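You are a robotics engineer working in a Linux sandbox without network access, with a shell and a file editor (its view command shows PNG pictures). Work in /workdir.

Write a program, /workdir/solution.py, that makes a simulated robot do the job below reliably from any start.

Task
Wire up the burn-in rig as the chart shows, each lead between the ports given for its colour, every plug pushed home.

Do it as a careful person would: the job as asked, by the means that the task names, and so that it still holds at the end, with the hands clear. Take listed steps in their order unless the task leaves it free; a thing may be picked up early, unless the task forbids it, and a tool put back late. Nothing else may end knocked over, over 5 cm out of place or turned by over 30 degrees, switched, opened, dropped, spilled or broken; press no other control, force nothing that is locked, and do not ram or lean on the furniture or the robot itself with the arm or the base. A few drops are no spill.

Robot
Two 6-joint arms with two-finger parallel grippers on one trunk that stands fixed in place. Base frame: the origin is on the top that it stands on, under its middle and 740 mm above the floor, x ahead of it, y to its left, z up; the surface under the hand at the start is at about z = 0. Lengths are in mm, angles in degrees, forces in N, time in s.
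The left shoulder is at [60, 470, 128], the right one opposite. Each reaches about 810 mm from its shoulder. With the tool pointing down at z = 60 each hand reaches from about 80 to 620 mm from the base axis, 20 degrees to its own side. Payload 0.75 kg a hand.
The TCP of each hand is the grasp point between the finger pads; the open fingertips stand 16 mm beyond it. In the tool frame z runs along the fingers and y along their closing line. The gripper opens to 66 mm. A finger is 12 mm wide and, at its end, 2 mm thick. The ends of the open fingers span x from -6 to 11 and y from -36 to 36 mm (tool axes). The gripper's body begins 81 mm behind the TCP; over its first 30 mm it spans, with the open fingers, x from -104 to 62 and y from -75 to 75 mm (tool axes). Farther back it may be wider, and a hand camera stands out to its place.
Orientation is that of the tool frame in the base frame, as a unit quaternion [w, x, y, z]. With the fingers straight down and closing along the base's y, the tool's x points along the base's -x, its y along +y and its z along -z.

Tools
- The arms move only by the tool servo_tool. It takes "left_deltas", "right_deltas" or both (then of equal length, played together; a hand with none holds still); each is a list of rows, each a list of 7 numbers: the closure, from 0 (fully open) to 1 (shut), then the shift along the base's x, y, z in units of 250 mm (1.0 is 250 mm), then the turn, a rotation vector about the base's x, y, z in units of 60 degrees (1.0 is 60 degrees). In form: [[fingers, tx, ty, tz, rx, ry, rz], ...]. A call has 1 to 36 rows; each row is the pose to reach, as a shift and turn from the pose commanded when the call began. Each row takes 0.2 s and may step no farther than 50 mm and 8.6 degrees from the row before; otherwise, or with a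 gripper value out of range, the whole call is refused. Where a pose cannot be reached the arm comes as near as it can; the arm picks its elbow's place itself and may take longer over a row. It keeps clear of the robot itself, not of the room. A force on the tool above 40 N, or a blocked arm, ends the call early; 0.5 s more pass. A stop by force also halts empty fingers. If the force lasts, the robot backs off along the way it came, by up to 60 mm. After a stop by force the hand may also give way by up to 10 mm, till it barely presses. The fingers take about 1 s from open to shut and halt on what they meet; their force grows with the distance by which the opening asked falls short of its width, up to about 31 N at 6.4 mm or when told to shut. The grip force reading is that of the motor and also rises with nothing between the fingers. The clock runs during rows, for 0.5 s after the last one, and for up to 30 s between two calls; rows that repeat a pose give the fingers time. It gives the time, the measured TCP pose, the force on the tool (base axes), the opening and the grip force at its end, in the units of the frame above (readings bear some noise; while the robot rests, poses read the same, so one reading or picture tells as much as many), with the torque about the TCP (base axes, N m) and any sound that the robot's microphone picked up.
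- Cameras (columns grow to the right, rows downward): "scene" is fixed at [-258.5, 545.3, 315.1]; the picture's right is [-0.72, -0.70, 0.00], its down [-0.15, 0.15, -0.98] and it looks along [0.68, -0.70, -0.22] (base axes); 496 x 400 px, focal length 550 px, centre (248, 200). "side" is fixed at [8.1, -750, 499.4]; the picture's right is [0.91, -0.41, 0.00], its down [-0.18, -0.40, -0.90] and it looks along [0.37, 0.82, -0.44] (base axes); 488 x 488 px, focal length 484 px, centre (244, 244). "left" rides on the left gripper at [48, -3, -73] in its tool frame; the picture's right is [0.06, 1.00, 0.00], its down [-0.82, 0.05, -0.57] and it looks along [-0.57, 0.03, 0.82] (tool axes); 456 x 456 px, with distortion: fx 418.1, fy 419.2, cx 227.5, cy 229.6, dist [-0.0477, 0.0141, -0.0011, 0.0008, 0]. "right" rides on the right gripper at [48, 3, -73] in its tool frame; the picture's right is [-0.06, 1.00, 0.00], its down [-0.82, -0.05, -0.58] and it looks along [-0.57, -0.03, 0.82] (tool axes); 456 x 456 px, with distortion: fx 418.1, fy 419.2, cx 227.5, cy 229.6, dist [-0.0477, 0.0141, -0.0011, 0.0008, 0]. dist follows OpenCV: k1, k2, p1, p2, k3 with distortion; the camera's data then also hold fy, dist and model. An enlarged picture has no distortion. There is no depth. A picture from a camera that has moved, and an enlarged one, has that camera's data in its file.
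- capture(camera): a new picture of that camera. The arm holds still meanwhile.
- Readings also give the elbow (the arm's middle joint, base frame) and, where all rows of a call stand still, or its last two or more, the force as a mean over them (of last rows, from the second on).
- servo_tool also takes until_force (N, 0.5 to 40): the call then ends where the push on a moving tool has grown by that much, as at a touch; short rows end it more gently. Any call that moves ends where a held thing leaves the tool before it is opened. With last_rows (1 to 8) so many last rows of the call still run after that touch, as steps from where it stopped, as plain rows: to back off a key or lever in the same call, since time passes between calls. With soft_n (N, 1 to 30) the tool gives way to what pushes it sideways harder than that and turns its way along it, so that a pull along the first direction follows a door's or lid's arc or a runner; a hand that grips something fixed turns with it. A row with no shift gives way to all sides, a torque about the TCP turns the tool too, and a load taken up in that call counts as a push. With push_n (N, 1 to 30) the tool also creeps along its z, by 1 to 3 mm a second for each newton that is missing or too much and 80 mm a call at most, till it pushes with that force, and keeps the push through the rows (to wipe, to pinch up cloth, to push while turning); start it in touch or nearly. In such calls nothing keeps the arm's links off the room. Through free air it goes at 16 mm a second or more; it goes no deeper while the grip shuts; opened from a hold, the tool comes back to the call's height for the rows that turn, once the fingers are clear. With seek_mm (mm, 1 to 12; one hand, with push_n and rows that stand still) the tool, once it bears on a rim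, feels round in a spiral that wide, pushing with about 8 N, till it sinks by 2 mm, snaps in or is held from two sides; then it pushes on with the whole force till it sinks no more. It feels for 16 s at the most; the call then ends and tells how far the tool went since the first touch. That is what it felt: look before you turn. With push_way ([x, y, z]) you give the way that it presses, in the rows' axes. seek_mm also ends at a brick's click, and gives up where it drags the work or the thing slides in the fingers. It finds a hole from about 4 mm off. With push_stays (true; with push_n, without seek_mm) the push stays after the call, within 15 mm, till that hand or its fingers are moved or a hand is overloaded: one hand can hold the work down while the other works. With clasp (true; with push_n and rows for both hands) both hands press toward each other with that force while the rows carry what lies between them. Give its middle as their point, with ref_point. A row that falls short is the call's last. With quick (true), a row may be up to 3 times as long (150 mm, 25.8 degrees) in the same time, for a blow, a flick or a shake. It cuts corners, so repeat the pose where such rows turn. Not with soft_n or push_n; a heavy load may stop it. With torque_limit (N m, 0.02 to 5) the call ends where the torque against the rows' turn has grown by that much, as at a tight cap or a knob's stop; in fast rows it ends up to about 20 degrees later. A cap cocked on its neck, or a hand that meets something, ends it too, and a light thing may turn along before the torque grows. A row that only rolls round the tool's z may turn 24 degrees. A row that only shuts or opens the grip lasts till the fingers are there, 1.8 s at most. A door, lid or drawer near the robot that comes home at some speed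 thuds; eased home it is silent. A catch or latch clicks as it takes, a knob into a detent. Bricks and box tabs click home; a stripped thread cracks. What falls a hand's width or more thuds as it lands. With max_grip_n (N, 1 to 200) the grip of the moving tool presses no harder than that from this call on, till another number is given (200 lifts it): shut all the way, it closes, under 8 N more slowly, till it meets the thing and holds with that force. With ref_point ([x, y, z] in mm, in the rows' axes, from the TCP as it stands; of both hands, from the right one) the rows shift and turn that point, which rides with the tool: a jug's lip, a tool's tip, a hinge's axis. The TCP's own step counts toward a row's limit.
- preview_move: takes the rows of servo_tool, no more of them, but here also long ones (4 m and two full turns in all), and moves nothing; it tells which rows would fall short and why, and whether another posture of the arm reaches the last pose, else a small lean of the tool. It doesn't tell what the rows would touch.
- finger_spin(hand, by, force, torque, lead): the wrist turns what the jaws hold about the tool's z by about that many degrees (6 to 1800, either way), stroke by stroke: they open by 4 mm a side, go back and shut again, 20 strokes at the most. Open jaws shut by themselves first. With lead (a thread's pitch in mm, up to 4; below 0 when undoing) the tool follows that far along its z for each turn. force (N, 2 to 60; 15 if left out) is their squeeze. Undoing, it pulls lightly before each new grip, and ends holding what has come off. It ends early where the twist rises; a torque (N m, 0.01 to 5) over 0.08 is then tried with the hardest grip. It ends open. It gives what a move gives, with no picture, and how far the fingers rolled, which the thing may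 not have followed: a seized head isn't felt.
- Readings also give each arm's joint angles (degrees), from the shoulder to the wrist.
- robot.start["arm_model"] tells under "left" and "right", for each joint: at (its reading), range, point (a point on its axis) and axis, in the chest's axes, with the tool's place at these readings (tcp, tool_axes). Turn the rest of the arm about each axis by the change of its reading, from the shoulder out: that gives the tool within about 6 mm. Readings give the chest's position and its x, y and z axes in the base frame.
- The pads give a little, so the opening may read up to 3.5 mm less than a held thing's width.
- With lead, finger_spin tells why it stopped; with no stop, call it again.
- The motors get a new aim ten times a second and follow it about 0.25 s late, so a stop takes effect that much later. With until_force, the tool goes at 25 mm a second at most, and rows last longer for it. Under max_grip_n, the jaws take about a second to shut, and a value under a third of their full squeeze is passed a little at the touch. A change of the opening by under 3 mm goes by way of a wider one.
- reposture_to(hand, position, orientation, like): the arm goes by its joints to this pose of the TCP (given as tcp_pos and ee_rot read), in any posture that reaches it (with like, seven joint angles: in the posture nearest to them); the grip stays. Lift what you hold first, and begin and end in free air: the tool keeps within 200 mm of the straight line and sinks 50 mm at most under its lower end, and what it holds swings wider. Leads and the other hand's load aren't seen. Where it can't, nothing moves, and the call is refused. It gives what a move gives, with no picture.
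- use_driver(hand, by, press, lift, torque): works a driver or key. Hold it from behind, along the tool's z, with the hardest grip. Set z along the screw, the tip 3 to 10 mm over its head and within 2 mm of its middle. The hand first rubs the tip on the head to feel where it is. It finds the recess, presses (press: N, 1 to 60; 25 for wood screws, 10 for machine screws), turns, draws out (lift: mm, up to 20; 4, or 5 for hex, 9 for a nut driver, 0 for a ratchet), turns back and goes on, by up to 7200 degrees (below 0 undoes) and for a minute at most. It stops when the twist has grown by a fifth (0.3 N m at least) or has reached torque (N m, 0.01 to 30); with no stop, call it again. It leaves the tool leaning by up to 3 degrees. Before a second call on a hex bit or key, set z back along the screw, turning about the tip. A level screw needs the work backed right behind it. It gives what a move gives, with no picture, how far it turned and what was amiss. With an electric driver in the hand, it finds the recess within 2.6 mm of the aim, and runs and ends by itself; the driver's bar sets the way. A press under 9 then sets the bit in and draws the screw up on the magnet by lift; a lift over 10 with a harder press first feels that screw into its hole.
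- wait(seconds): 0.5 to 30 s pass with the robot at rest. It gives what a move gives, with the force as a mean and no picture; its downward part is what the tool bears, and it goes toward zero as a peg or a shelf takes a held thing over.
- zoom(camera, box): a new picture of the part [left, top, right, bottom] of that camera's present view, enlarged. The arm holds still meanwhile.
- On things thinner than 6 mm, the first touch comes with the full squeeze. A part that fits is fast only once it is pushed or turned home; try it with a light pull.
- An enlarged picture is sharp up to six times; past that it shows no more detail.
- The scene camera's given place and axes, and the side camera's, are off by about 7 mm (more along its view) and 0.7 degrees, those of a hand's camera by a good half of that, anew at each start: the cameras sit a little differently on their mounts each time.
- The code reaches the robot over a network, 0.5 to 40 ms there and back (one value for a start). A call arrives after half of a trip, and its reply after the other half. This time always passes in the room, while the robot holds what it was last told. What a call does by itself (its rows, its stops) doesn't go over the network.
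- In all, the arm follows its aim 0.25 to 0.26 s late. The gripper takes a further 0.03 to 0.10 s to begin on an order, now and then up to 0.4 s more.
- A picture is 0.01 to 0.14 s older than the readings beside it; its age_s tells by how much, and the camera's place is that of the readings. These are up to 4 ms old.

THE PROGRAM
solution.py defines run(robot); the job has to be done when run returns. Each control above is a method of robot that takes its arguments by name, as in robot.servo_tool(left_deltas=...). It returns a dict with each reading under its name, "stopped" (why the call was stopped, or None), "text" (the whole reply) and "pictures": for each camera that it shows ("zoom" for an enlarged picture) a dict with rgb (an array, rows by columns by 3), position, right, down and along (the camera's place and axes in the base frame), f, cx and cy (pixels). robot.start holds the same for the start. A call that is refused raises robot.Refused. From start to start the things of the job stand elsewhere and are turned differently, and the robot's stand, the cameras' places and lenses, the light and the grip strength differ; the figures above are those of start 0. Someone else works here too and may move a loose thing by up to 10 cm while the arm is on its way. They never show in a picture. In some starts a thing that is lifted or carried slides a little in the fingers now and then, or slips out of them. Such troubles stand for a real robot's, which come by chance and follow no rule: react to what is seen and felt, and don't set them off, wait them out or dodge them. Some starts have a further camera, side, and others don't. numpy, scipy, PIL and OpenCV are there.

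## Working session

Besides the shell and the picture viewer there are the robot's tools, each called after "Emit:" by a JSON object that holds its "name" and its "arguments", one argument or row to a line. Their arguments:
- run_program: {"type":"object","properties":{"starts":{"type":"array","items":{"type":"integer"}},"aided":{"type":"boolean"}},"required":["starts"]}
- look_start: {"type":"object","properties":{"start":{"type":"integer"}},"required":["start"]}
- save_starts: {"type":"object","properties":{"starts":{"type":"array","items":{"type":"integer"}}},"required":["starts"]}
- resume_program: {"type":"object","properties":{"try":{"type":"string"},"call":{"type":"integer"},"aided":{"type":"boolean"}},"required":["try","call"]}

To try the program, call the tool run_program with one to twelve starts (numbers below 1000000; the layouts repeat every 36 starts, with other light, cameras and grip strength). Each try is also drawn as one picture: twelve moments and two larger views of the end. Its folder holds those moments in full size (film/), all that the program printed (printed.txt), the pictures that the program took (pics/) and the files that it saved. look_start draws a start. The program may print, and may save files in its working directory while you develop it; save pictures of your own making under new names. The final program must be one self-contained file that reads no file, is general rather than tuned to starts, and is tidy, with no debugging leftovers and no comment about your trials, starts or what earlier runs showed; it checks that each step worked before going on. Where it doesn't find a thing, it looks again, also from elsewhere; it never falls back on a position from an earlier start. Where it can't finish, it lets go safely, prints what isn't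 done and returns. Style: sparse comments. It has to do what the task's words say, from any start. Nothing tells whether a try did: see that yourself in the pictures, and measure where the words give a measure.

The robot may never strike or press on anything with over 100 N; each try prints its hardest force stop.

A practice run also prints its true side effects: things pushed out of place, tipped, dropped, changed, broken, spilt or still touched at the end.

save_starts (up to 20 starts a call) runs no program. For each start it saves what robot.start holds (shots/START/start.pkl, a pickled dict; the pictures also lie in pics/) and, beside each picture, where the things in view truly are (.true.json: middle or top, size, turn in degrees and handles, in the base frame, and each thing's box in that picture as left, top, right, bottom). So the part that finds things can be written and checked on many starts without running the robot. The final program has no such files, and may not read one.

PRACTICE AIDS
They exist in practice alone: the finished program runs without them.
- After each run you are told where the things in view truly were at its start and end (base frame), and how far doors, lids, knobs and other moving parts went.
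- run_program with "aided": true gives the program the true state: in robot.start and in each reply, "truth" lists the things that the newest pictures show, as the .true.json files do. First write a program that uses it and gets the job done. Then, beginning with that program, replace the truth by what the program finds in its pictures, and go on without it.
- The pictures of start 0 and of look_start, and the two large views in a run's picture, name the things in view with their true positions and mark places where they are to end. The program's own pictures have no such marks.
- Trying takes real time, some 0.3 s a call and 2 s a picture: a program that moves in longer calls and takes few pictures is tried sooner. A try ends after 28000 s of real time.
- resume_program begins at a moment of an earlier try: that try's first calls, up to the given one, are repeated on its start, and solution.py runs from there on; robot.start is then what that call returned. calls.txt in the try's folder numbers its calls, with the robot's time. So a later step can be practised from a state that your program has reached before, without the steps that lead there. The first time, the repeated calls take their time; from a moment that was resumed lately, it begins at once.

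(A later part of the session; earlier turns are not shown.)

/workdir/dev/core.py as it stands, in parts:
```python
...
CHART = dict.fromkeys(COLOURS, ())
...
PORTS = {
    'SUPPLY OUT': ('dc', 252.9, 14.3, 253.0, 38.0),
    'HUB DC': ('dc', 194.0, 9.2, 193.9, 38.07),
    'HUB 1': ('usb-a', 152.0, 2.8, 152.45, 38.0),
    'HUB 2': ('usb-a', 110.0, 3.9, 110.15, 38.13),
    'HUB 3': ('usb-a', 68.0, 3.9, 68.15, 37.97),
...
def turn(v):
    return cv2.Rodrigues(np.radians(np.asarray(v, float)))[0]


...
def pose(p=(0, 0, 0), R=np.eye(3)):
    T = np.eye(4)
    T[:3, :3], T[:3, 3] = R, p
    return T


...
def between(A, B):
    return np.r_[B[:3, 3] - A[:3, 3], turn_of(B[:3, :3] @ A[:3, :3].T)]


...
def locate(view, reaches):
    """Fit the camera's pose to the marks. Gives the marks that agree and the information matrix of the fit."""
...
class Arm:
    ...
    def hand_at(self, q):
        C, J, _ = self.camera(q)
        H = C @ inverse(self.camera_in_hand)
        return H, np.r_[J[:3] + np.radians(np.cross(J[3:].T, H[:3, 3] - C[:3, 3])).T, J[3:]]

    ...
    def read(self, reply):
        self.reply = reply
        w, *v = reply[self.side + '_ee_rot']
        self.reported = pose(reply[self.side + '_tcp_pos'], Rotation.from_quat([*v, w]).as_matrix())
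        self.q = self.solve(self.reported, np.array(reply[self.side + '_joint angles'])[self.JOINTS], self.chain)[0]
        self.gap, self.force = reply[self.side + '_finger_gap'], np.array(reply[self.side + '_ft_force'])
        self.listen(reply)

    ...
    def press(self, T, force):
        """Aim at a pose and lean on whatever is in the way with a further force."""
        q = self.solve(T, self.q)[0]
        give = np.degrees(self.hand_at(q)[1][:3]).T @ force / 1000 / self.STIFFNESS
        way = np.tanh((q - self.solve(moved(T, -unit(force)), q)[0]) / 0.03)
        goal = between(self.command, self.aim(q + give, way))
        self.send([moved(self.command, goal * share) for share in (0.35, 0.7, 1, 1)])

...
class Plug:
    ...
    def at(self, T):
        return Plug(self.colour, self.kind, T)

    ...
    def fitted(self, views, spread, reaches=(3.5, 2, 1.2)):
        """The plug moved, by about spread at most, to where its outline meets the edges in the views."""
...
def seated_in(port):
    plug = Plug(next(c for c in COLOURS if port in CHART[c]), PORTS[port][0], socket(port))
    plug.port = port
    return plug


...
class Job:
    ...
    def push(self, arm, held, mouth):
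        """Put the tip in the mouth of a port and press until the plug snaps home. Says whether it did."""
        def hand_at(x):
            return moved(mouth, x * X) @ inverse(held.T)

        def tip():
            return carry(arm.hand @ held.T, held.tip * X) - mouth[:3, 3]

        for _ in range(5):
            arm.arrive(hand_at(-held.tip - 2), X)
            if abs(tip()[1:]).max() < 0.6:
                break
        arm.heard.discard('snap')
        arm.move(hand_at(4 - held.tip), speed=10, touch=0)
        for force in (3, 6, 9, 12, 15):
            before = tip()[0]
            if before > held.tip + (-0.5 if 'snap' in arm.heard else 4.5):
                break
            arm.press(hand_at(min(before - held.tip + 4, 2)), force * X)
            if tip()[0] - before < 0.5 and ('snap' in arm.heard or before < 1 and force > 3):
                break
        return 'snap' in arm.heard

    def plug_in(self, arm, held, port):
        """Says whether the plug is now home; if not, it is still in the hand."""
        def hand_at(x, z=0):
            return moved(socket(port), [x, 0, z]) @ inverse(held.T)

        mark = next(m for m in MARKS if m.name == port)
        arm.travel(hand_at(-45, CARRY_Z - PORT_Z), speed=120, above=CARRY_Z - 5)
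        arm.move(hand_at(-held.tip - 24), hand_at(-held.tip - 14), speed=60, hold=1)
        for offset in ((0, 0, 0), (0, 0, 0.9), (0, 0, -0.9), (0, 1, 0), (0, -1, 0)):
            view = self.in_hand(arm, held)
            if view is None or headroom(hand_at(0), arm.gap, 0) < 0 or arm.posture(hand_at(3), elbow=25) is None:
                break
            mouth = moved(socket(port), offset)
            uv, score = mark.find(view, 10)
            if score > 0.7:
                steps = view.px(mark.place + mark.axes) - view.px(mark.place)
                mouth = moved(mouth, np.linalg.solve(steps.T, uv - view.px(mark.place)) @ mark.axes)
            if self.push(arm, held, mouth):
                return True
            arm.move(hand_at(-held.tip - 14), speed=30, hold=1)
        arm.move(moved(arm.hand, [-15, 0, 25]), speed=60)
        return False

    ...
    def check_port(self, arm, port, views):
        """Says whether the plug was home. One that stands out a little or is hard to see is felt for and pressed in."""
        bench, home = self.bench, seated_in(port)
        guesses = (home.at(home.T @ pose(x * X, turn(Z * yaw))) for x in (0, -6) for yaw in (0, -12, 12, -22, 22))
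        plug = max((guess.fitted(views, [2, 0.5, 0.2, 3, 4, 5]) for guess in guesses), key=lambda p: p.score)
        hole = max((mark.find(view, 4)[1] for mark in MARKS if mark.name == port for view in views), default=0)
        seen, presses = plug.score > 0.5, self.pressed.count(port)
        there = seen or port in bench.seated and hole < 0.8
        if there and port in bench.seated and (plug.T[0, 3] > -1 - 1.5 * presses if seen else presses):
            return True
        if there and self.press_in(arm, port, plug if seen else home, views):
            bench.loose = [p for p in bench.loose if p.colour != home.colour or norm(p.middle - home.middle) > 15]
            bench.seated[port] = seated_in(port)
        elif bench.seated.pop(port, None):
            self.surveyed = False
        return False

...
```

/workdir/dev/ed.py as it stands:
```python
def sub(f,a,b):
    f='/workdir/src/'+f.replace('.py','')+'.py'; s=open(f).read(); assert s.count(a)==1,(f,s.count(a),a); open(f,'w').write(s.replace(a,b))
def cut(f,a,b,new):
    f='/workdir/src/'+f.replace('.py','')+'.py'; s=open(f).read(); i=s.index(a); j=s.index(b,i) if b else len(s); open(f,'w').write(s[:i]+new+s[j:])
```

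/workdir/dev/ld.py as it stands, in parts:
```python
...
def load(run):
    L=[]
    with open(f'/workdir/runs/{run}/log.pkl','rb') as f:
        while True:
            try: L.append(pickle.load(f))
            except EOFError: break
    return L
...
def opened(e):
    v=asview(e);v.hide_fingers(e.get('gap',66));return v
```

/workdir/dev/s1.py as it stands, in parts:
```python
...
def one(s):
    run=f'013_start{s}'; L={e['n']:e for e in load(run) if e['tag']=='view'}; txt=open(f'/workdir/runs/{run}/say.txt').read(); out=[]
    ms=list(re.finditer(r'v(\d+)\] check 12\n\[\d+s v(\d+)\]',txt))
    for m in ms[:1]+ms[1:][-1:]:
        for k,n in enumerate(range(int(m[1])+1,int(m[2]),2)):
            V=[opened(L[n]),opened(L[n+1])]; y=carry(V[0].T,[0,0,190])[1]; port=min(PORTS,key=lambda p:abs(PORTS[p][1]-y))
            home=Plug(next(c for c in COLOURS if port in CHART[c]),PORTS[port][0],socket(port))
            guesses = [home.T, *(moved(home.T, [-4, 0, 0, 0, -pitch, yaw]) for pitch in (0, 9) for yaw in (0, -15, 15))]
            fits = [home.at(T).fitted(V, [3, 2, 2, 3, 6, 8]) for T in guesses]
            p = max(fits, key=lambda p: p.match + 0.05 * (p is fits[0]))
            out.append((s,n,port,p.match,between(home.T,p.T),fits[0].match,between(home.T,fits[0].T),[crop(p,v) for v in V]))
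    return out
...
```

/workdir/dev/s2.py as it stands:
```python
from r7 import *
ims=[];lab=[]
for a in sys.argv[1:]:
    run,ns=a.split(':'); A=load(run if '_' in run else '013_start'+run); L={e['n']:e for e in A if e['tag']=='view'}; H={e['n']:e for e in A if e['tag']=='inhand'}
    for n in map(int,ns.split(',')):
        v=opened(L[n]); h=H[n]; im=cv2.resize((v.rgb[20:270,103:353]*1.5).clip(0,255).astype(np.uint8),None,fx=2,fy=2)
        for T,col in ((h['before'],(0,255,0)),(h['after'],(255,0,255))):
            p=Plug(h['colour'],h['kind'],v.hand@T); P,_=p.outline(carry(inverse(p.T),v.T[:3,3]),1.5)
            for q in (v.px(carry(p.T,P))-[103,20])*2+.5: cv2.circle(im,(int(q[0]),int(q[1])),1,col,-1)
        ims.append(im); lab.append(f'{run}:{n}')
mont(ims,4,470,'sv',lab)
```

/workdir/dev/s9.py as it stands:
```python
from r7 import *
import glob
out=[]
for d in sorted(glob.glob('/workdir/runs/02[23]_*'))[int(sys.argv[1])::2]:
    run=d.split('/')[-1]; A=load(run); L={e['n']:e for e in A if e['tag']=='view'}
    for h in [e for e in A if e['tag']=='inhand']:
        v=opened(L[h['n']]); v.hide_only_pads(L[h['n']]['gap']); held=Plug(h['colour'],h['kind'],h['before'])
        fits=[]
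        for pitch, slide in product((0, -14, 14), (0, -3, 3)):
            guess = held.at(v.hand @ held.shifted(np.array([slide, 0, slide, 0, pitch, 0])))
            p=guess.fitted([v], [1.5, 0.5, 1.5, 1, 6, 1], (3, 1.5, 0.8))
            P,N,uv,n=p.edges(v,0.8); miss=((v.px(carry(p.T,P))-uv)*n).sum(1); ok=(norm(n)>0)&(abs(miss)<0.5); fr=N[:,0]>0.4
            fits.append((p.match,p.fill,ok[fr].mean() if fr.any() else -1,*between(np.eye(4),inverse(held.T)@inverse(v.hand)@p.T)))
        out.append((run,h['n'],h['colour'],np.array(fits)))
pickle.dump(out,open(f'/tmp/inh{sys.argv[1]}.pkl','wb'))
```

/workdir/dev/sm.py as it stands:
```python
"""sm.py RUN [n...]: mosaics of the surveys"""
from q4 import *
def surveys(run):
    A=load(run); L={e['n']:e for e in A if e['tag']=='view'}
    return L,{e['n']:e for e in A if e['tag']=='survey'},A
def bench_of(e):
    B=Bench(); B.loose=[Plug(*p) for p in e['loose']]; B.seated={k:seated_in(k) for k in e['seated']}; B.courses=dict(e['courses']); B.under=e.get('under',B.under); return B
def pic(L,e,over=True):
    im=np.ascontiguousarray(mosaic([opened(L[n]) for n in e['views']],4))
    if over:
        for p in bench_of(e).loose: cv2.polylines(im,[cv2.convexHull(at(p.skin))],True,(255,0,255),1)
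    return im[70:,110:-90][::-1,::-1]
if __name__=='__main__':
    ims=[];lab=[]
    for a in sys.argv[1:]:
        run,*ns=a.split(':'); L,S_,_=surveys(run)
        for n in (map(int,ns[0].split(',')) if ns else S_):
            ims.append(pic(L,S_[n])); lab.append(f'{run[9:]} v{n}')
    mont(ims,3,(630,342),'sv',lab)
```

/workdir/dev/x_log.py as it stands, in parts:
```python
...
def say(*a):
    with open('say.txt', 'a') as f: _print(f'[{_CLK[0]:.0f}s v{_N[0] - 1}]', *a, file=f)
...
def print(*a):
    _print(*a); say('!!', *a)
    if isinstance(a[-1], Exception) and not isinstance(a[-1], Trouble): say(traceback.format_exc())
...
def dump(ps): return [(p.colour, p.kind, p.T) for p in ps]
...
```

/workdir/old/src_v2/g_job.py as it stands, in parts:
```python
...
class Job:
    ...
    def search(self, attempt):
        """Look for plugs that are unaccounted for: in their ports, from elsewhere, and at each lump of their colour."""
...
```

View /workdir/v/sv.png

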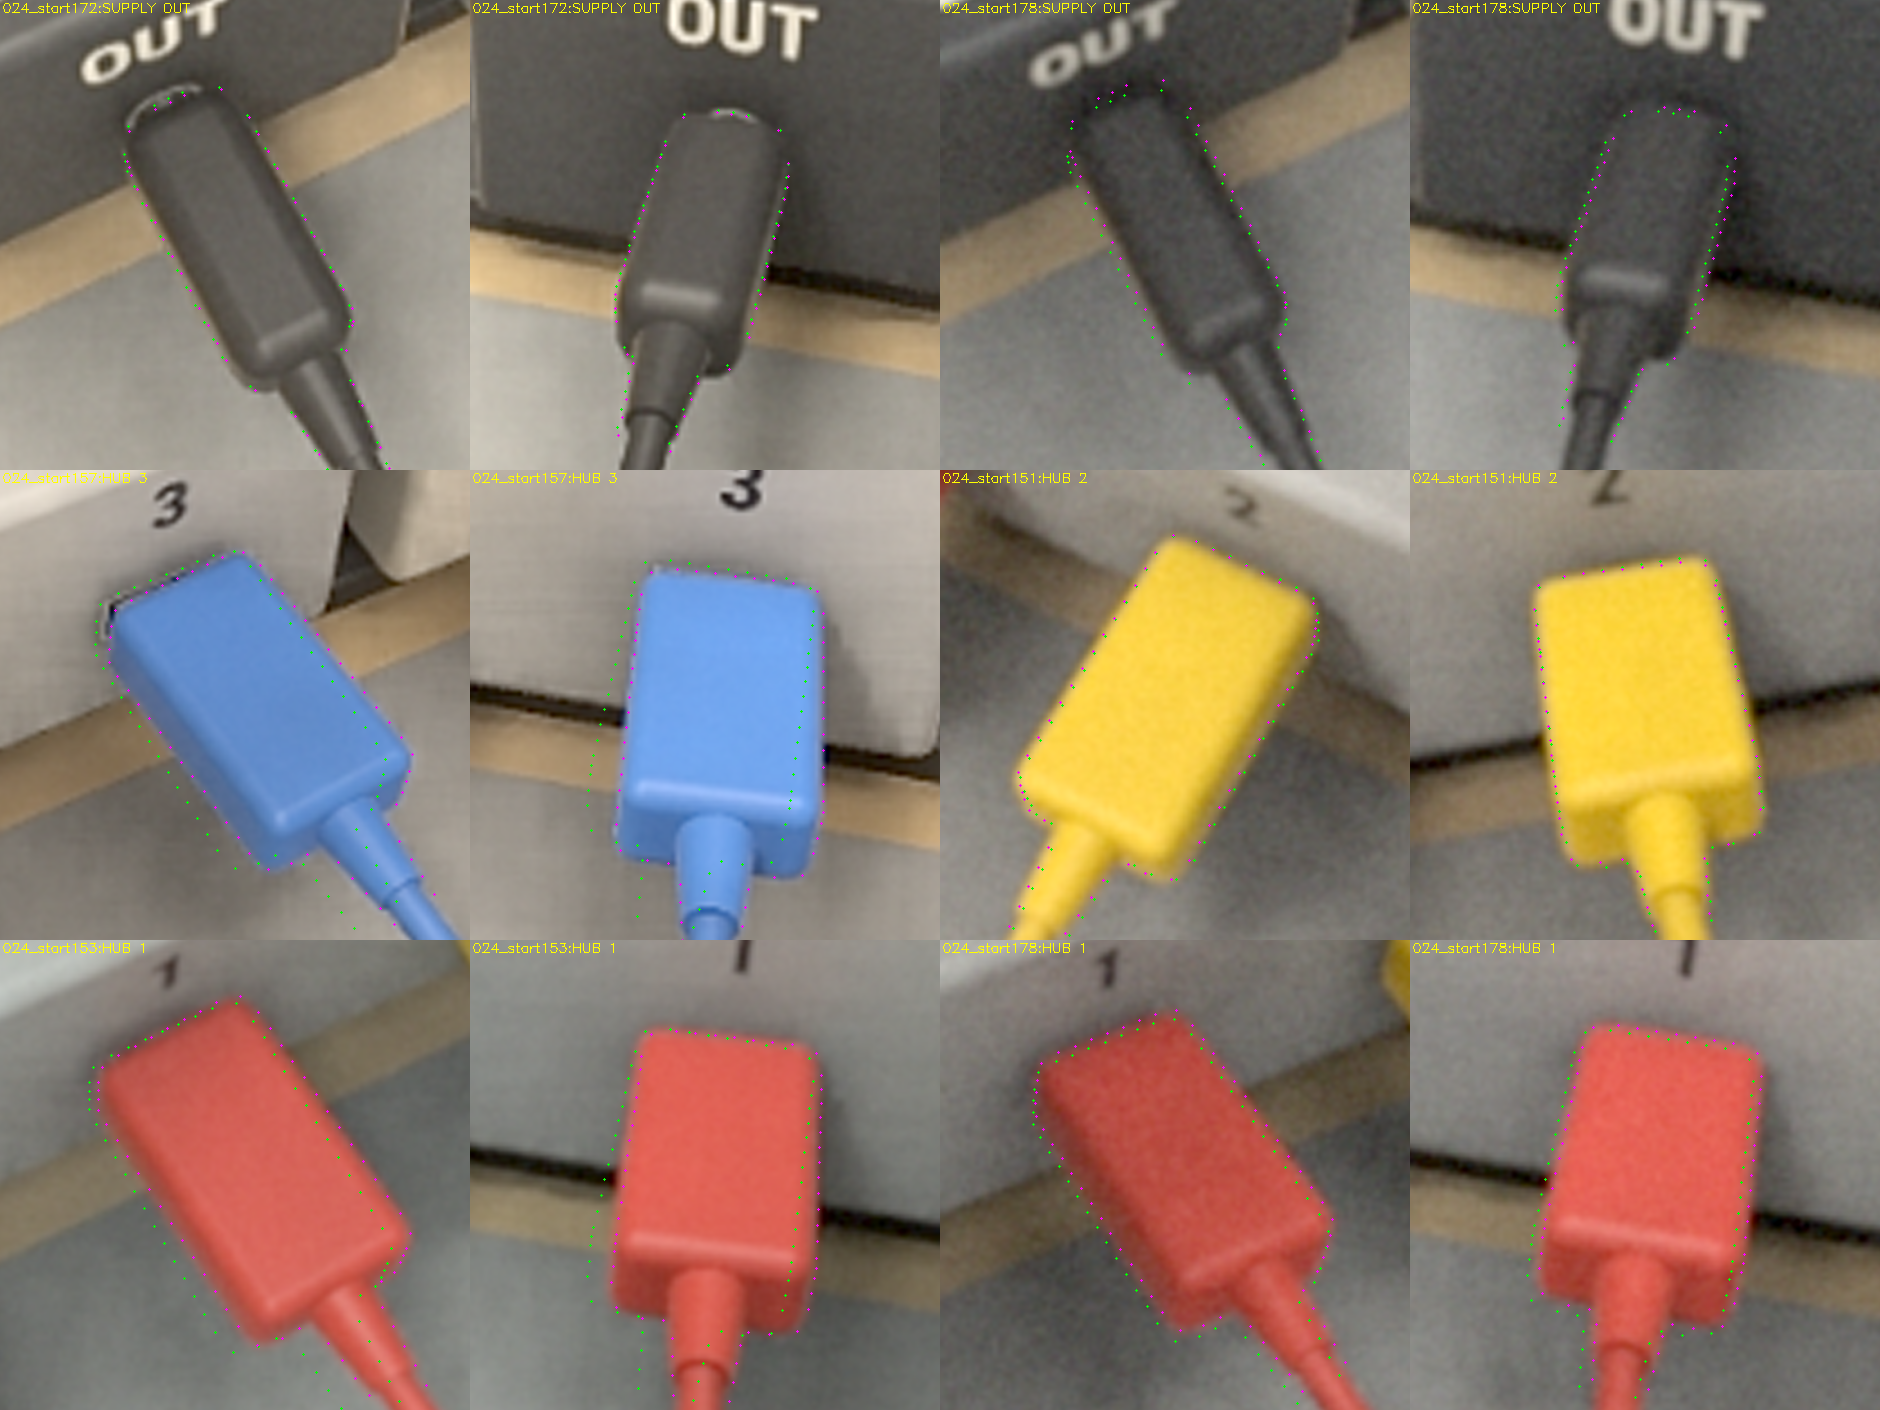

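```bash
cd /workdir/dev && ls ../runs/024_start172 && cat > s11.py <<'E'
from r7 import *
def one(d):
    run=d.split('/')[-1]; A=load(run); L={e['n']:e for e in A if e['tag']=='view'}; row=[]
    for port in PORTS:
        e=[e for e in A if e['tag']=='check' and e['port']==port][-1]; views=[opened(L[n]) for n in e['views']]
        home=seated_in(port)
        guesses = (home.at(home.T @ pose(x * X, turn(Z * yaw))) for x in (0, -6) for yaw in (0, -12, 12, -22, 22))
        plug = max((guess.fitted(views, [2, 0.5, 0.2, 3, 4, 5]) for guess in guesses), key=lambda p: p.score)
        for v in views:
            T=v.T; m,_=locate(v,(4,3))
            if len(m)<5: v.T=T
        p2=plug.fitted(views, [2, 0.5, 0.2, 3, 4, 5])
        row.append([*between(home.T,plug.T),plug.score,p2.T[0,3]])
    return run,np.array(row)
R=Pool(2).map(one,sorted(glob.glob('/workdir/runs/02[234]_*')))
pickle.dump(R,open('/tmp/chk.pkl','wb'))
np.set_printoptions(linewidth=200,suppress=True,precision=1,floatmode='fixed',sign=' ')
for r,a in R: print(f'{r:13}',a[:,0],a[:,5].round().astype(int))
A=np.array([a for _,a in R]); print(np.median(A[:,:,0],0), A[:,:,0].std(0)); print(np.median(A[:,:,7],0), A[:,:,7].std(0))
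E
time python3 s11.py
```

```text
calls.txt
film
film.png
log.pkl
pics
printed.txt
say.txt
solution.py
022_start11   [ 0.9  0.3  0.5  0.6  0.6  0.5  0.9  0.3  0.4  0.9  0.4 -0.2] [-1  0  0  0  0 -1  0 -2  0  0 -1  0]
022_start12   [ 1.7  0.7  0.6  0.1  0.1  0.6  0.8  0.5  0.6  0.2 -0.1 -0.3] [ 0  0  0  0  0  0  0 -1  0  0 -1  0]
022_start16   [ 2.7  1.0  0.6  0.7  0.5  0.2  0.5  0.4  0.3  0.2  0.2 -0.2] [-1  0  0  0  0  0  0  0  0 -1  0  0]
022_start18   [ 1.4 -0.4  0.5  0.8  0.5  0.3  0.3  0.2 -0.3  0.4  0.4 -0.1] [ 0  0  0  1  0  0  0 -1  0  0 -1  0]
022_start19   [-0.4  0.3 -0.2  0.5  0.1  0.6  0.4  0.5  0.3  0.1  0.2  0.0] [ 0  0  1  0  0  0  0  0  0 -1  0  0]
022_start2    [ 1.5  0.8  0.4  0.6  0.6  0.5 -0.0  0.3  0.4  0.3 -0.1  0.5] [ 0  0  0  0  0  0  0  0  0  0 -1  0]
022_start22   [ 0.9  0.4  0.1  0.4 -0.4  0.6  0.5  0.6  0.3  0.5  0.1  0.5] [-1  0  3  1  2  1  0  0  0  0 -1  0]
022_start23   [ 2.3  1.0  0.6  0.5 -0.5  0.7 -0.5  0.3  0.3  0.4  0.4 -0.1] [-1  0  2  0  2  0  0  0 -1 -1 -1 -1]
022_start25   [-0.7  0.9 -0.1  0.4  0.7  0.2  0.4  0.4  0.2  0.4  0.0 -0.1] [ 0 -3  0  0  1  1  0  0  0  1 -1  0]
022_start4    [ 0.8  0.7  0.6  0.5  0.6  0.6  0.4  0.5  0.3  0.4 -0.2  0.1] [ 0  0  0  0  0  0 -1  0  0  1 -1  0]
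022_start6    [-0.1  0.8  0.6  0.4  0.3  0.6  0.5  0.3  0.2  0.4  0.4  0.1] [ 0  0  0  0  0  0 -1 -1  0  0 -1  0]
022_start8    [ 0.0  0.8  0.2  0.7  0.0  0.1  0.4  0.3  0.2  0.1 -0.1 -0.3] [-1  1  4  0  0  2  0  0  0 -2 -1  0]
023_start111  [-0.9  0.6 -0.3 -0.2  0.8 -0.8  0.0  0.3 -0.1  0.4  0.3  0.1] [ 2  1  5 -2 -1  0  0 -2 -1 -1 -1  0]
023_start118  [ 0.9  0.7 -0.3  0.5  0.6  0.2  0.5  0.4  0.0  0.5  0.3 -0.0] [-1  0  4  0  1  0  0  0  0  0 -1  0]
023_start121  [ 0.8  0.4  0.4  0.2  0.3  0.5  0.6  0.1  0.1  0.2  0.2  0.3] [ 0  0  0 -1  1  0  0  0  0 -3 -1  0]
023_start128  [ 0.6  0.9  0.4  0.5  0.6  0.6  0.5  0.4  0.5  0.9 -0.1  0.2] [-1  0  0  0  0  0  0  0  0  0  0  0]
023_start134  [ 1.4  0.6 -0.2  0.8  0.8  0.5  0.7  0.4  0.2  0.8  0.2  0.1] [ 0  1  4  0 -1  0  0  0  0  0  0  0]
023_start135  [ 1.2  0.5 -0.1  0.4 -0.6 -1.0  0.8  0.0  0.4  0.5  0.3  0.1] [-1  0  0  0  5  0  0 -1  0  0 -1  0]
023_start136  [ 1.6  0.6  0.5  0.6  0.7  0.6  0.6  0.5  0.4  0.8  0.4  0.1] [ 0  0  0  0  0  0 -1 -1  0  0  0  0]
023_start138  [-0.2  0.2  0.5  0.4 -0.1  0.4  0.3  0.4  0.5  0.4  0.4  0.3] [ 0  0  1  0 -4  0  0 -2  0 -1  0  0]
023_start139  [ 1.3  0.8  0.4  0.6  0.2  0.3  0.5  0.0 -0.2  0.3  0.1  0.0] [-1  0  1  0  1  0 -1  0  0  0 -1  0]
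023_start141  [-0.1  0.2  0.4  0.3 -0.0 -0.3  0.7  0.5  0.7 -0.1  0.6  0.1] [ 0  0  0  0  0 -1  0  0  0 -4 -1  0]
023_start142  [ 1.0  0.5  0.5  0.8  0.7  0.6  0.5 -0.4  0.0  0.8  0.5 -0.0] [-1 -1  0 -1  0  0  0 -5  0  0 -1  0]
023_start143  [-0.8  0.5  0.4  0.4  0.3  0.5  0.3  0.5  0.2  0.8  0.1 -0.1] [ 0  0  0  0  1  0  0  0  0  0  0  0]
024_start144  [-0.4  0.6  0.4  0.4 -0.7  0.4  0.5  0.4 -0.0  0.3  0.1 -0.0] [ 1  0  0  0  1  0  0  0  0 -1  0  0]
024_start145  [ 0.9  0.7 -0.0  0.6  0.5  0.4  0.1  0.4  0.1  0.4  0.2  0.0] [ 0  1  2  0  1  0  0  0  0  0  0 -1]
024_start147  [ 2.1  0.7  0.2  0.8  0.7  0.7  0.7  0.1 -0.3  0.9  0.5 -0.2] [ 0  0  1  0  1  0  0 -1  0  0  0  0]
024_start149  [ 1.4  0.6  0.3  0.8  0.6 -0.1 -0.0  0.3  0.3  0.5  0.2  0.1] [ 0  0  0  0  0  0 -1  0  0  0 -1  0]
024_start151  [ 1.8  1.1  0.6 -0.2  0.7  0.6  0.4  0.3 -0.7  0.2  0.0  0.0] [ 0  0  1  0  0  0  0  0  0  1  0  0]
024_start153  [ 1.6 -0.8 -0.1  0.6  0.5  0.5  0.7  0.5  0.5  0.5  0.2  0.3] [ 0  0  3  0  0  0  0  0  0  0 -1  0]
024_start157  [-0.3 -0.3  0.4  0.3 -1.0  0.5  0.5  0.2  0.2  0.4  0.1  0.4] [ 0  1  0  0  4  0  0  0  0  0 -1  0]
024_start158  [ 0.1  0.6 -0.2  0.7  0.6  0.4  0.5  0.4  0.1  0.3  0.1  0.2] [ 1  0  3  0  0  0 -1  0  0  0 -1  0]
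024_start164  [ 0.6  0.4 -0.3  0.4  0.5  0.3  0.2  0.4  0.5  0.1 -0.5 -0.0] [ 0  0  4  0  0  0  0  0  0  0 -1  0]
024_start172  [-0.4  0.5  0.4  0.4  0.4  0.5  0.6  0.5  0.7  0.7  0.5 -0.1] [ 0  0  0  0  0  0 -1 -1  0  0 -1  0]
024_start177  [-0.2  0.3  0.3  0.4  0.5  0.0  0.7  0.5  0.3  0.6  0.2  0.0] [ 0  0  1  1  0 -1  0  0  0 -1  0  0]
024_start178  [ 0.8  0.7  0.7  0.7  0.6  0.5  0.7  0.5  0.2  0.4  0.6 -0.3] [-1  0  0  0  0  0  0  0  0 -2  0  0]
[ 0.8  0.6  0.4  0.5  0.5  0.5  0.5  0.4  0.2  0.4  0.2  0.0] [ 0.9  0.4  0.3  0.2  0.5  0.4  0.3  0.2  0.3  0.2  0.2  0.2]
[ 1.9  0.6  0.4  0.4  0.3  0.3  0.3  0.3  0.2  0.4  0.1  0.3] [ 1.5  0.3  0.3  0.2  0.3  0.3  0.2  0.1  0.2  0.2  0.2  0.2]
real	1m16.955s
user	2m11.644s
sys	0m3.441s
```

```bash
cd /workdir/dev && python3 - <<'E'
from core import *
import pickle,re
R=pickle.load(open('/tmp/chk.pkl','rb'))
rows=[]
for run,a in R:
    last={};prev=None;order=[]
    lines=open(f'/workdir/runs/{run}/say.txt').read().splitlines()
    for i,l in enumerate(lines):
        m=re.search(r'   SEATED (.*) \d+$',l)
        if m: last[m[1]]=(lines[i-1],'snap' in lines[i-2]); order.append(m[1])
    for k,p in enumerate(PORTS):
        if p in last:
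            l,s=last[p]; f=float(re.search(r'press ([\d.]+)',l)[1]); mate=[q for q in CHART[seated_in(p).colour] if q!=p][0]
            first=mate in order and order.index(p)<order.index(mate)
            rows.append((f,s,first,a[k,0],k))
            if a[k,0]<-.35: print(run,p,a[k,[0,5]].round(1),'first' if first else 'second','snap-last' if s else 'pressed-after',l[:120])
r=np.array(rows); r=r[r[:,4]>0]
for f in (3,6,9,12,15):
  for s in (1,0):
    for first in (1,0):
        x=r[(r[:,0]==f)&(r[:,1]==s)&(r[:,2]==first),3]
        if len(x): print(f,'snap in last' if s else 'after','first' if first else 'second',len(x),np.percentile(x,[0,10,50]).round(1))
E
```

```text
022_start18 HUB DC [-0.4  0.1] second snap-last [553s v104]   press 6.0 [-0.2  0.1 -0.  -0.3  0.5  0.3] [-8.5  2.4  0.9]
022_start19 SUPPLY OUT [-0.4 -0. ] second snap-last [876s v150]   press 6.0 [-0.5 -0.  -0.1  0.   0.4  0.2] [-9.9  1.9 -0.2]
022_start22 HUB 3 [-0.4  2.1] first snap-last [322s v58]   press 6.0 [ 0.2 -0.3  0.4  0.5  0.5 -0.2] [-8.2  0.1  1.5]
022_start23 HUB 3 [-0.5  1.8] first snap-last [596s v104]   press 9.0 [ 1.5 -0.2 -0.2  0.4  0.6 -0.4] [-17.2  -5.1   1.2]
022_start23 DOCK A SENSE [-0.5 -0.1] second snap-last [770s v134]   press 9.0 [ 0.3 -0.2 -0.7  0.4  0.5 -0.1] [-9.2  2.5 -3.9]
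022_start25 SUPPLY OUT [-0.7 -0. ] first snap-last [605s v115]   press 6.0 [ 0.5  0.4 -0.6  0.   0.5  0.2] [-9.7  0.5 -1.3]
023_start111 SUPPLY OUT [-0.9  2. ] first snap-last [668s v124]   press 12.0 [ 3.9 -0.2 -1.7 -0.5  0.3  0.7] [-11.5  -1.6  -3.9]
023_start111 DOCK A IN [-0.8 -0.1] second snap-last [364s v70]   press 9.0 [ 0.6  0.6 -0.2  0.3  0.9 -0.2] [-16.2  -2.9   1. ]
023_start135 HUB 3 [-0.6  4.8] first snap-last [498s v97]   press 9.0 [ 1.   0.1  0.1  0.3  0.5 -0.3] [-15.7  -3.8  -0.2]
023_start135 DOCK A IN [-1.  -0.4] second snap-last [358s v70]   press 6.0 [-0.2 -0.   0.1  0.2  0.8 -0.3] [-9.6 -1.2 -1.4]
023_start142 DOCK B IN [-0.4 -4.5] first snap-last [701s v128]   press 6.0 [-0.2 -0.3 -0.4  0.1  0.5 -0.2] [-11.   -0.4  -0.5]
023_start143 SUPPLY OUT [-0.8  0. ] first snap-last [306s v66]   press 6.0 [-0.2 -0.2 -0.3  0.1  0.2  0.5] [-10.1   0.7   1.6]
024_start144 SUPPLY OUT [-0.4  0.6] first snap-last [1041s v195]   press 6.0 [-0.3 -0.3 -0.2 -0.3  0.4  0.5] [-10.4   2.1  -0.6]
024_start144 HUB 3 [-0.7  1. ] first snap-last [401s v81]   press 9.0 [ 0.3 -0.5  0.3  0.2  0.7 -0.5] [-16.5  -5.3   0.4]
024_start151 DOCK B SENSE [-0.7 -0.2] first snap-last [707s v136]   press 9.0 [-0.3  0.5  0.8  0.2 -0.1 -0.3] [-10.8   0.7   0.1]
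024_start153 HUB DC [-0.8  0.1] first snap-last [931s v173]   press 6.0 [-0.4  0.1 -0.1 -0.3  0.4  0.2] [-8.6  1.2 -0.5]
024_start157 HUB 3 [-1.   4.5] first snap-last [321s v58]   press 6.0 [-0.2 -0.1 -0.2  0.4  0.6 -0.2] [-11.2  -4.2  -1. ]
024_start164 LOGGER A [-0.5 -0.7] first snap-last [750s v144]   press 9.0 [ 0.4  0.3  0.2  0.   0.3 -0.2] [-23.   -1.4   5. ]
024_start172 SUPPLY OUT [-0.4  0.1] first snap-last [212s v44]   press 6.0 [-0.3  0.1 -0.5 -0.1  0.3  0.2] [-9.5  0.9  0.3]
6 snap in last first 24 [-1.  -0.4 -0. ]
6 snap in last second 35 [-1.  -0.1  0.4]
6 after second 3 [0.1 0.1 0.1]
9 snap in last first 112 [-0.7 -0.1  0.4]
9 snap in last second 105 [-0.8  0.1  0.5]
9 after first 25 [-0.2 -0.   0.3]
9 after second 39 [-0.2  0.1  0.4]
12 snap in last first 3 [-0.1 -0.1  0. ]
12 snap in last second 5 [-0.3 -0.1  0.1]
12 after first 18 [-0.3 -0.1  0.2]
12 after second 21 [-0.3 -0.1  0.3]
15 snap in last first 1 [-0.1 -0.1 -0.1]
15 snap in last second 2 [-0.3 -0.3 -0.1]
15 after first 1 [0. 0. 0.]
15 after second 2 [0.1 0.1 0.2]
```

```bash
cd /workdir/dev && python3 - <<'E'
from ed import *
cut('g_job', """        for force in (3, 6, 9, 12, 15):
            before = tip()[0]""", """    def plug_in(self""", """        for force in (3, 6, 9, 12, 15):
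            before = tip()[0]
            arm.press(hand_at(min(before - held.tip + 4, 2)), force * X)
            if 'snap' in arm.heard:
                # the snap comes a little short of home
                arm.press(hand_at(2), max(force + 2, 9) * X)
                return True
            on_rim = tip()[0] - before < 0.5 and before < 1 and force > 3
            if on_rim or tip()[0] > held.tip + 4.5:
                break
        return False

""")
sub('g_job', "plug.T[0, 3] > -1 - 1.5 * presses", "plug.T[0, 3] > -0.6 - presses")
E
cd ..; grep "v5[3-8]\]" runs/024_start157/say.txt | cut -c1-150; grep "v1\(29\|3[0-2]\)\]" runs/024_start144/say.txt | cut -c1-150;  grep "v1\(5[7-9]\|8[01]\)\]" runs/024_start153/say.txt | cut -c1-150; cd dev; python3 s2.py 024_start153:159,181,173 024_start157:55,56,57,58 024_start144:130,131,132 024_start145:126 024_start164:209; sed -e 's/02\[23\]/024/' s9.py > /tmp/s9b.py; cp /tmp/s9b.py s9b.py; (python3 s9b.py 0 & python3 s9b.py 1; wait); python3 - <<'E'
import pickle, numpy as np
np.set_printoptions(linewidth=200,suppress=True,precision=2)
O=pickle.load(open('/tmp/inh0.pkl','rb'))+pickle.load(open('/tmp/inh1.pkl','rb'))
for r,n,c,f in O:
    if (r[-3:],n) in (('153',159),('153',181),('144',132)): print(r,n,c); print(f)
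E
```

```text
[246s v53]   seen right blue usb-a [-120.6, -148.0, 4.8] y-1 r-0 p-0 m0.98 f1.00
[252s v54]   pick tilt 25 yaw -1 low 0.8 gap 29.0 run 0 back 0 cost 0.0 harm 0.0
[256s v54]   down [-124.2 -147.9   19. ] [ 1.   0.4 -0.  -0.2 -0.1 -0.1] [-1.8 -2.1  0.5]
[257s v54]   grip 15.5 16.5 7.4 low 0.8
[258s v54]   grip 2.2 15.9 26.1 low 0.7
[264s v55]   in hand [ 0.7 -0.1 -0.4 -0.   0.3  0.1]  
[275s v55]   press 3.0 [-8.3  4.8  6.5  0.6 -0.   0.3] [-11.3  -3.5   1.3]
[276s v55]   press 6.0 [-8.2  4.7  6.4  0.8  0.3  0.2] [-16.7  -5.2   1.9]
[276s v55]   !! push failed
[278s v56]   in hand [ 0.3  0.  -0.1  0.  -0.4  0. ]  
[286s v56]   press 3.0 [-7.9  3.   2.2  0.1  0.5  0.1] [-14.1  -8.3   1.2]
[288s v56]   press 6.0 [-7.8  3.1  1.5  0.2  0.8  0.2] [-15.6  -6.3   1.1]
[289s v56]   press 9.0 [-7.6  3.1  1.2  0.3  0.8  0.1] [-20.   -6.3   1.3]
[290s v56]   press 12.0 [-7.6  3.   1.   0.4  0.9  0. ] [-20.   -0.5   2.3]
[292s v56]   press 15.0 [-7.6  3.1  0.6  0.3  1.3  0. ] [-24.1  -1.8   2.4]
[292s v56]   !! push failed
[293s v57]   in hand [ 0.1  0.1 -0.1  0.  -0.2  0.1]  
[304s v57]   press 3.0 [-7.5  3.1  1.7  0.1  0.4  0.2] [-11.4  -6.8   0.9]
[305s v57]   press 6.0 [-7.5  3.2  0.8  0.2  0.8  0.2] [-13.7  -1.9   1.4]
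[307s v57]   press 9.0 [-7.5  3.2  0.4  0.4  0.8 -0. ] [-15.1   0.    3. ]
[308s v57]   press 12.0 [-7.7  3.2 -0.1  0.5  1.  -0.1] [-19.5   1.8   2.7]
[309s v57]   press 15.0 [-7.6  3.1 -0.3  0.5  1.1  0. ] [-23.5  -4.    0.1]
[309s v57]   !! push failed
[311s v58]   in hand [ 0.2 -0.  -0.1  0.  -0.2 -0.1]  
[320s v58]   press 3.0 [-4.   0.4 -0.1 -0.1  0.6 -0.2] [-9.8 -8.2  0.4]
[321s v58]   text None ['heard: snap']
[321s v58]   press 6.0 [-0.2 -0.1 -0.2  0.4  0.6 -0.2] [-11.2  -4.2  -1. ]
[321s v58]   SEATED HUB 3 1
[325s v58] PLAN bluc(-131,-215,-59,m0.00) LOGGER USB  outlook 2.8 real 653
[666s v129]   pick tilt 15 yaw 56 low 0.8 gap 23.0 run 0 back 0 cost 0.9 harm 0.8
[670s v129]   down [-64.   83.8  18.5] [ 0.3  1.3  1.3  0.3  0.1 -0.2] [-2.8 -4.6  0.3]
[671s v129]   grip 9.5 10.1 14.6 low 2.2
[672s v129]   grip 2.2 9.9 31.7 low 2.2
[679s v130]   in hand [-2.3 -0.  -3.  -0.   4.6  0.2]  !! slid
[685s v130]   press 3.0 [-11.    2.   -0.6   0.1   0.8   0.4] [-9.7 -2.   0.6]
[686s v130]   press 6.0 [-10.9   1.9  -0.8   0.3   0.9  -0. ] [-14.5  -3.7   0.1]
[688s v130]   press 9.0 [-10.7   2.   -0.8   0.4   0.9  -0. ] [-16.5  -0.5   2. ]
[689s v130]   press 12.0 [-10.7   2.   -0.9   0.4   1.1  -0. ] [-19.6  -1.1   2.4]
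[690s v130]   press 15.0 [-10.4   1.9  -0.8   0.6   1.2  -0.3] [-24.9   1.1   0.9]
[690s v130]   !! push failed
[692s v131]   in hand [-0.3 -0.1  0.3  0.  -2.3 -0.2]  
[699s v131]   press 3.0 [-11.4   0.6   0.6  -0.1   1.    0. ] [-10.7  -4.1   0. ]
[701s v131]   press 6.0 [-11.2   0.6   0.5  -0.1   1.   -0.1] [-16.9  -4.2   1. ]
[702s v131]   press 9.0 [-11.    0.5   0.4   0.1   1.1  -0.3] [-19.7  -5.8   0.8]
[703s v131]   press 12.0 [-10.8   0.4   0.2   0.2   1.4  -0.4] [-22.   -3.6   2.8]
[705s v131]   press 15.0 [-10.8   0.4   0.1   0.4   1.5  -0.6] [-25.5  -1.1   3. ]
[705s v131]   !! push failed
[706s v132]   in hand [-0.5  0.1  0.5 -0.  -1.6 -0. ]  
[708s v132]   !! NOT SEATED DOCK A SENSE 7
[714s v132]   LAY grek(-54,-29,29,m0.00)
[844s v157]   seen left black dc [-69.8, 162.6, 4.8] y-7 r-5 p-1 m0.89 f1.00
[849s v158]   pick tilt 32 yaw -7 low 0.8 gap 22.0 run 0 back 0 cost 0.7 harm 0.2
[852s v158]   down [-80.2 165.   19. ] [ 0.8 -0.6  0.5 -0.   0.1  0.1] [-2.2  1.7  1.2]
[853s v158]   grip 10.5 11.3 12.5 low 1.7
[854s v158]   grip 2.2 10.8 33.4 low 1.7
[859s v159]   in hand [0. 0. 0. 0. 0. 0.] !! unsure 
[860s v159]   !! NOT SEATED HUB DC 8
[867s v159]   LAY blac(-68,181,-1,m0.00)
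[962s v180]   pick tilt 32 yaw -18 low 0.8 gap 22.0 run 0 back 0 cost 0.4 harm 0.1
[968s v180]   down [-65.9 213.5  19. ] [ 0.8  0.2 -0.2 -0.2 -0.2  0.1] [-1.5  1.8  0.3]
[969s v180]   grip 10.5 11.3 12.4 low 0.8
[970s v180]   grip 2.2 10.8 32.9 low 0.7
[975s v181]   in hand [0. 0. 0. 0. 0. 0.] !! unsure 
[976s v181]   !! NOT SEATED SUPPLY OUT 9
[982s v181]   LAY blac(-63,339,36,m0.00)
024_start144 132 green
[[  1.     1.     1.    -0.52   0.05   0.49  -0.02  -1.63  -0.02]
 [  1.     1.     1.    -0.61   0.04   0.53  -0.04  -3.46  -0.06]
 [  0.51   0.96   0.     3.01   0.08   2.81  -0.01   0.41   0.01]
 [  0.9    1.     1.    -0.99   0.08   1.7   -0.05  -9.66   0.09]
 [  0.85   1.     1.    -2.01   0.07   2.79   0.08 -16.42   0.1 ]
 [  0.61   0.91   0.     2.15   0.09   6.09  -0.   -12.81  -0.02]
 [  0.82   1.     1.     0.67   0.01  -1.54  -0.03  10.07  -0.11]
 [  0.76   1.     0.    -2.51   0.05  -5.89  -0.02  16.23  -0.15]
 [  0.65   1.     1.     1.43   0.04  -2.75  -0.    17.88  -0.07]]
024_start153 159 black
[[  0.49   0.77   1.     1.07   0.08   1.5   -0.01  -0.32   0.03]
 [  0.35   0.98   1.    -2.72  -0.14  -2.53   0.01  -1.53   0.27]
 [  0.34   0.46   1.     3.44  -0.02   4.57   0.01  -3.62   0.02]
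 [  0.47   0.81   1.    -0.28  -0.03   3.19  -0.05 -14.53   0.35]
 [  0.37   0.97   1.    -3.61  -0.07  -0.97  -0.01 -12.83   0.1 ]
 [  0.52   0.57   0.67   2.38   0.04   6.27  -0.   -15.79   0.03]
 [  0.2    0.98  -1.    -0.81  -0.    -4.72   0.    17.6   -0.01]
 [  0.17   0.99  -1.    -2.39  -0.    -3.72   0.01   9.84  -0.  ]
 [  0.18   0.58  -1.     2.61   0.09  -0.13   0.    13.16   0.07]]
024_start153 181 black
[[  0.45   0.96   1.     0.95  -0.04   0.82   0.     0.51   0.05]
 [  0.4    0.99   1.    -2.26   0.13  -1.35   0.    -3.24  -0.2 ]
 [  0.38   0.68   1.     3.32  -0.01   4.08  -0.    -1.97   0.03]
 [  0.46   0.84   0.75   0.33  -0.07   5.23   0.01 -16.87   0.06]
 [  0.44   0.98   1.    -3.27  -0.07   0.19   0.01 -14.7   -0.01]
 [  0.34   0.66   0.6    2.43   0.02   7.46   0.03 -17.71  -0.09]
 [  0.27   1.    -1.    -0.48  -0.01  -3.38   0.01  13.75   0.05]
 [  0.16   1.    -1.    -2.94  -0.02  -5.54   0.    12.87  -0.01]
 [  0.12   0.93  -1.     2.4   -0.    -0.91   0.02  14.93  -0.  ]]
```

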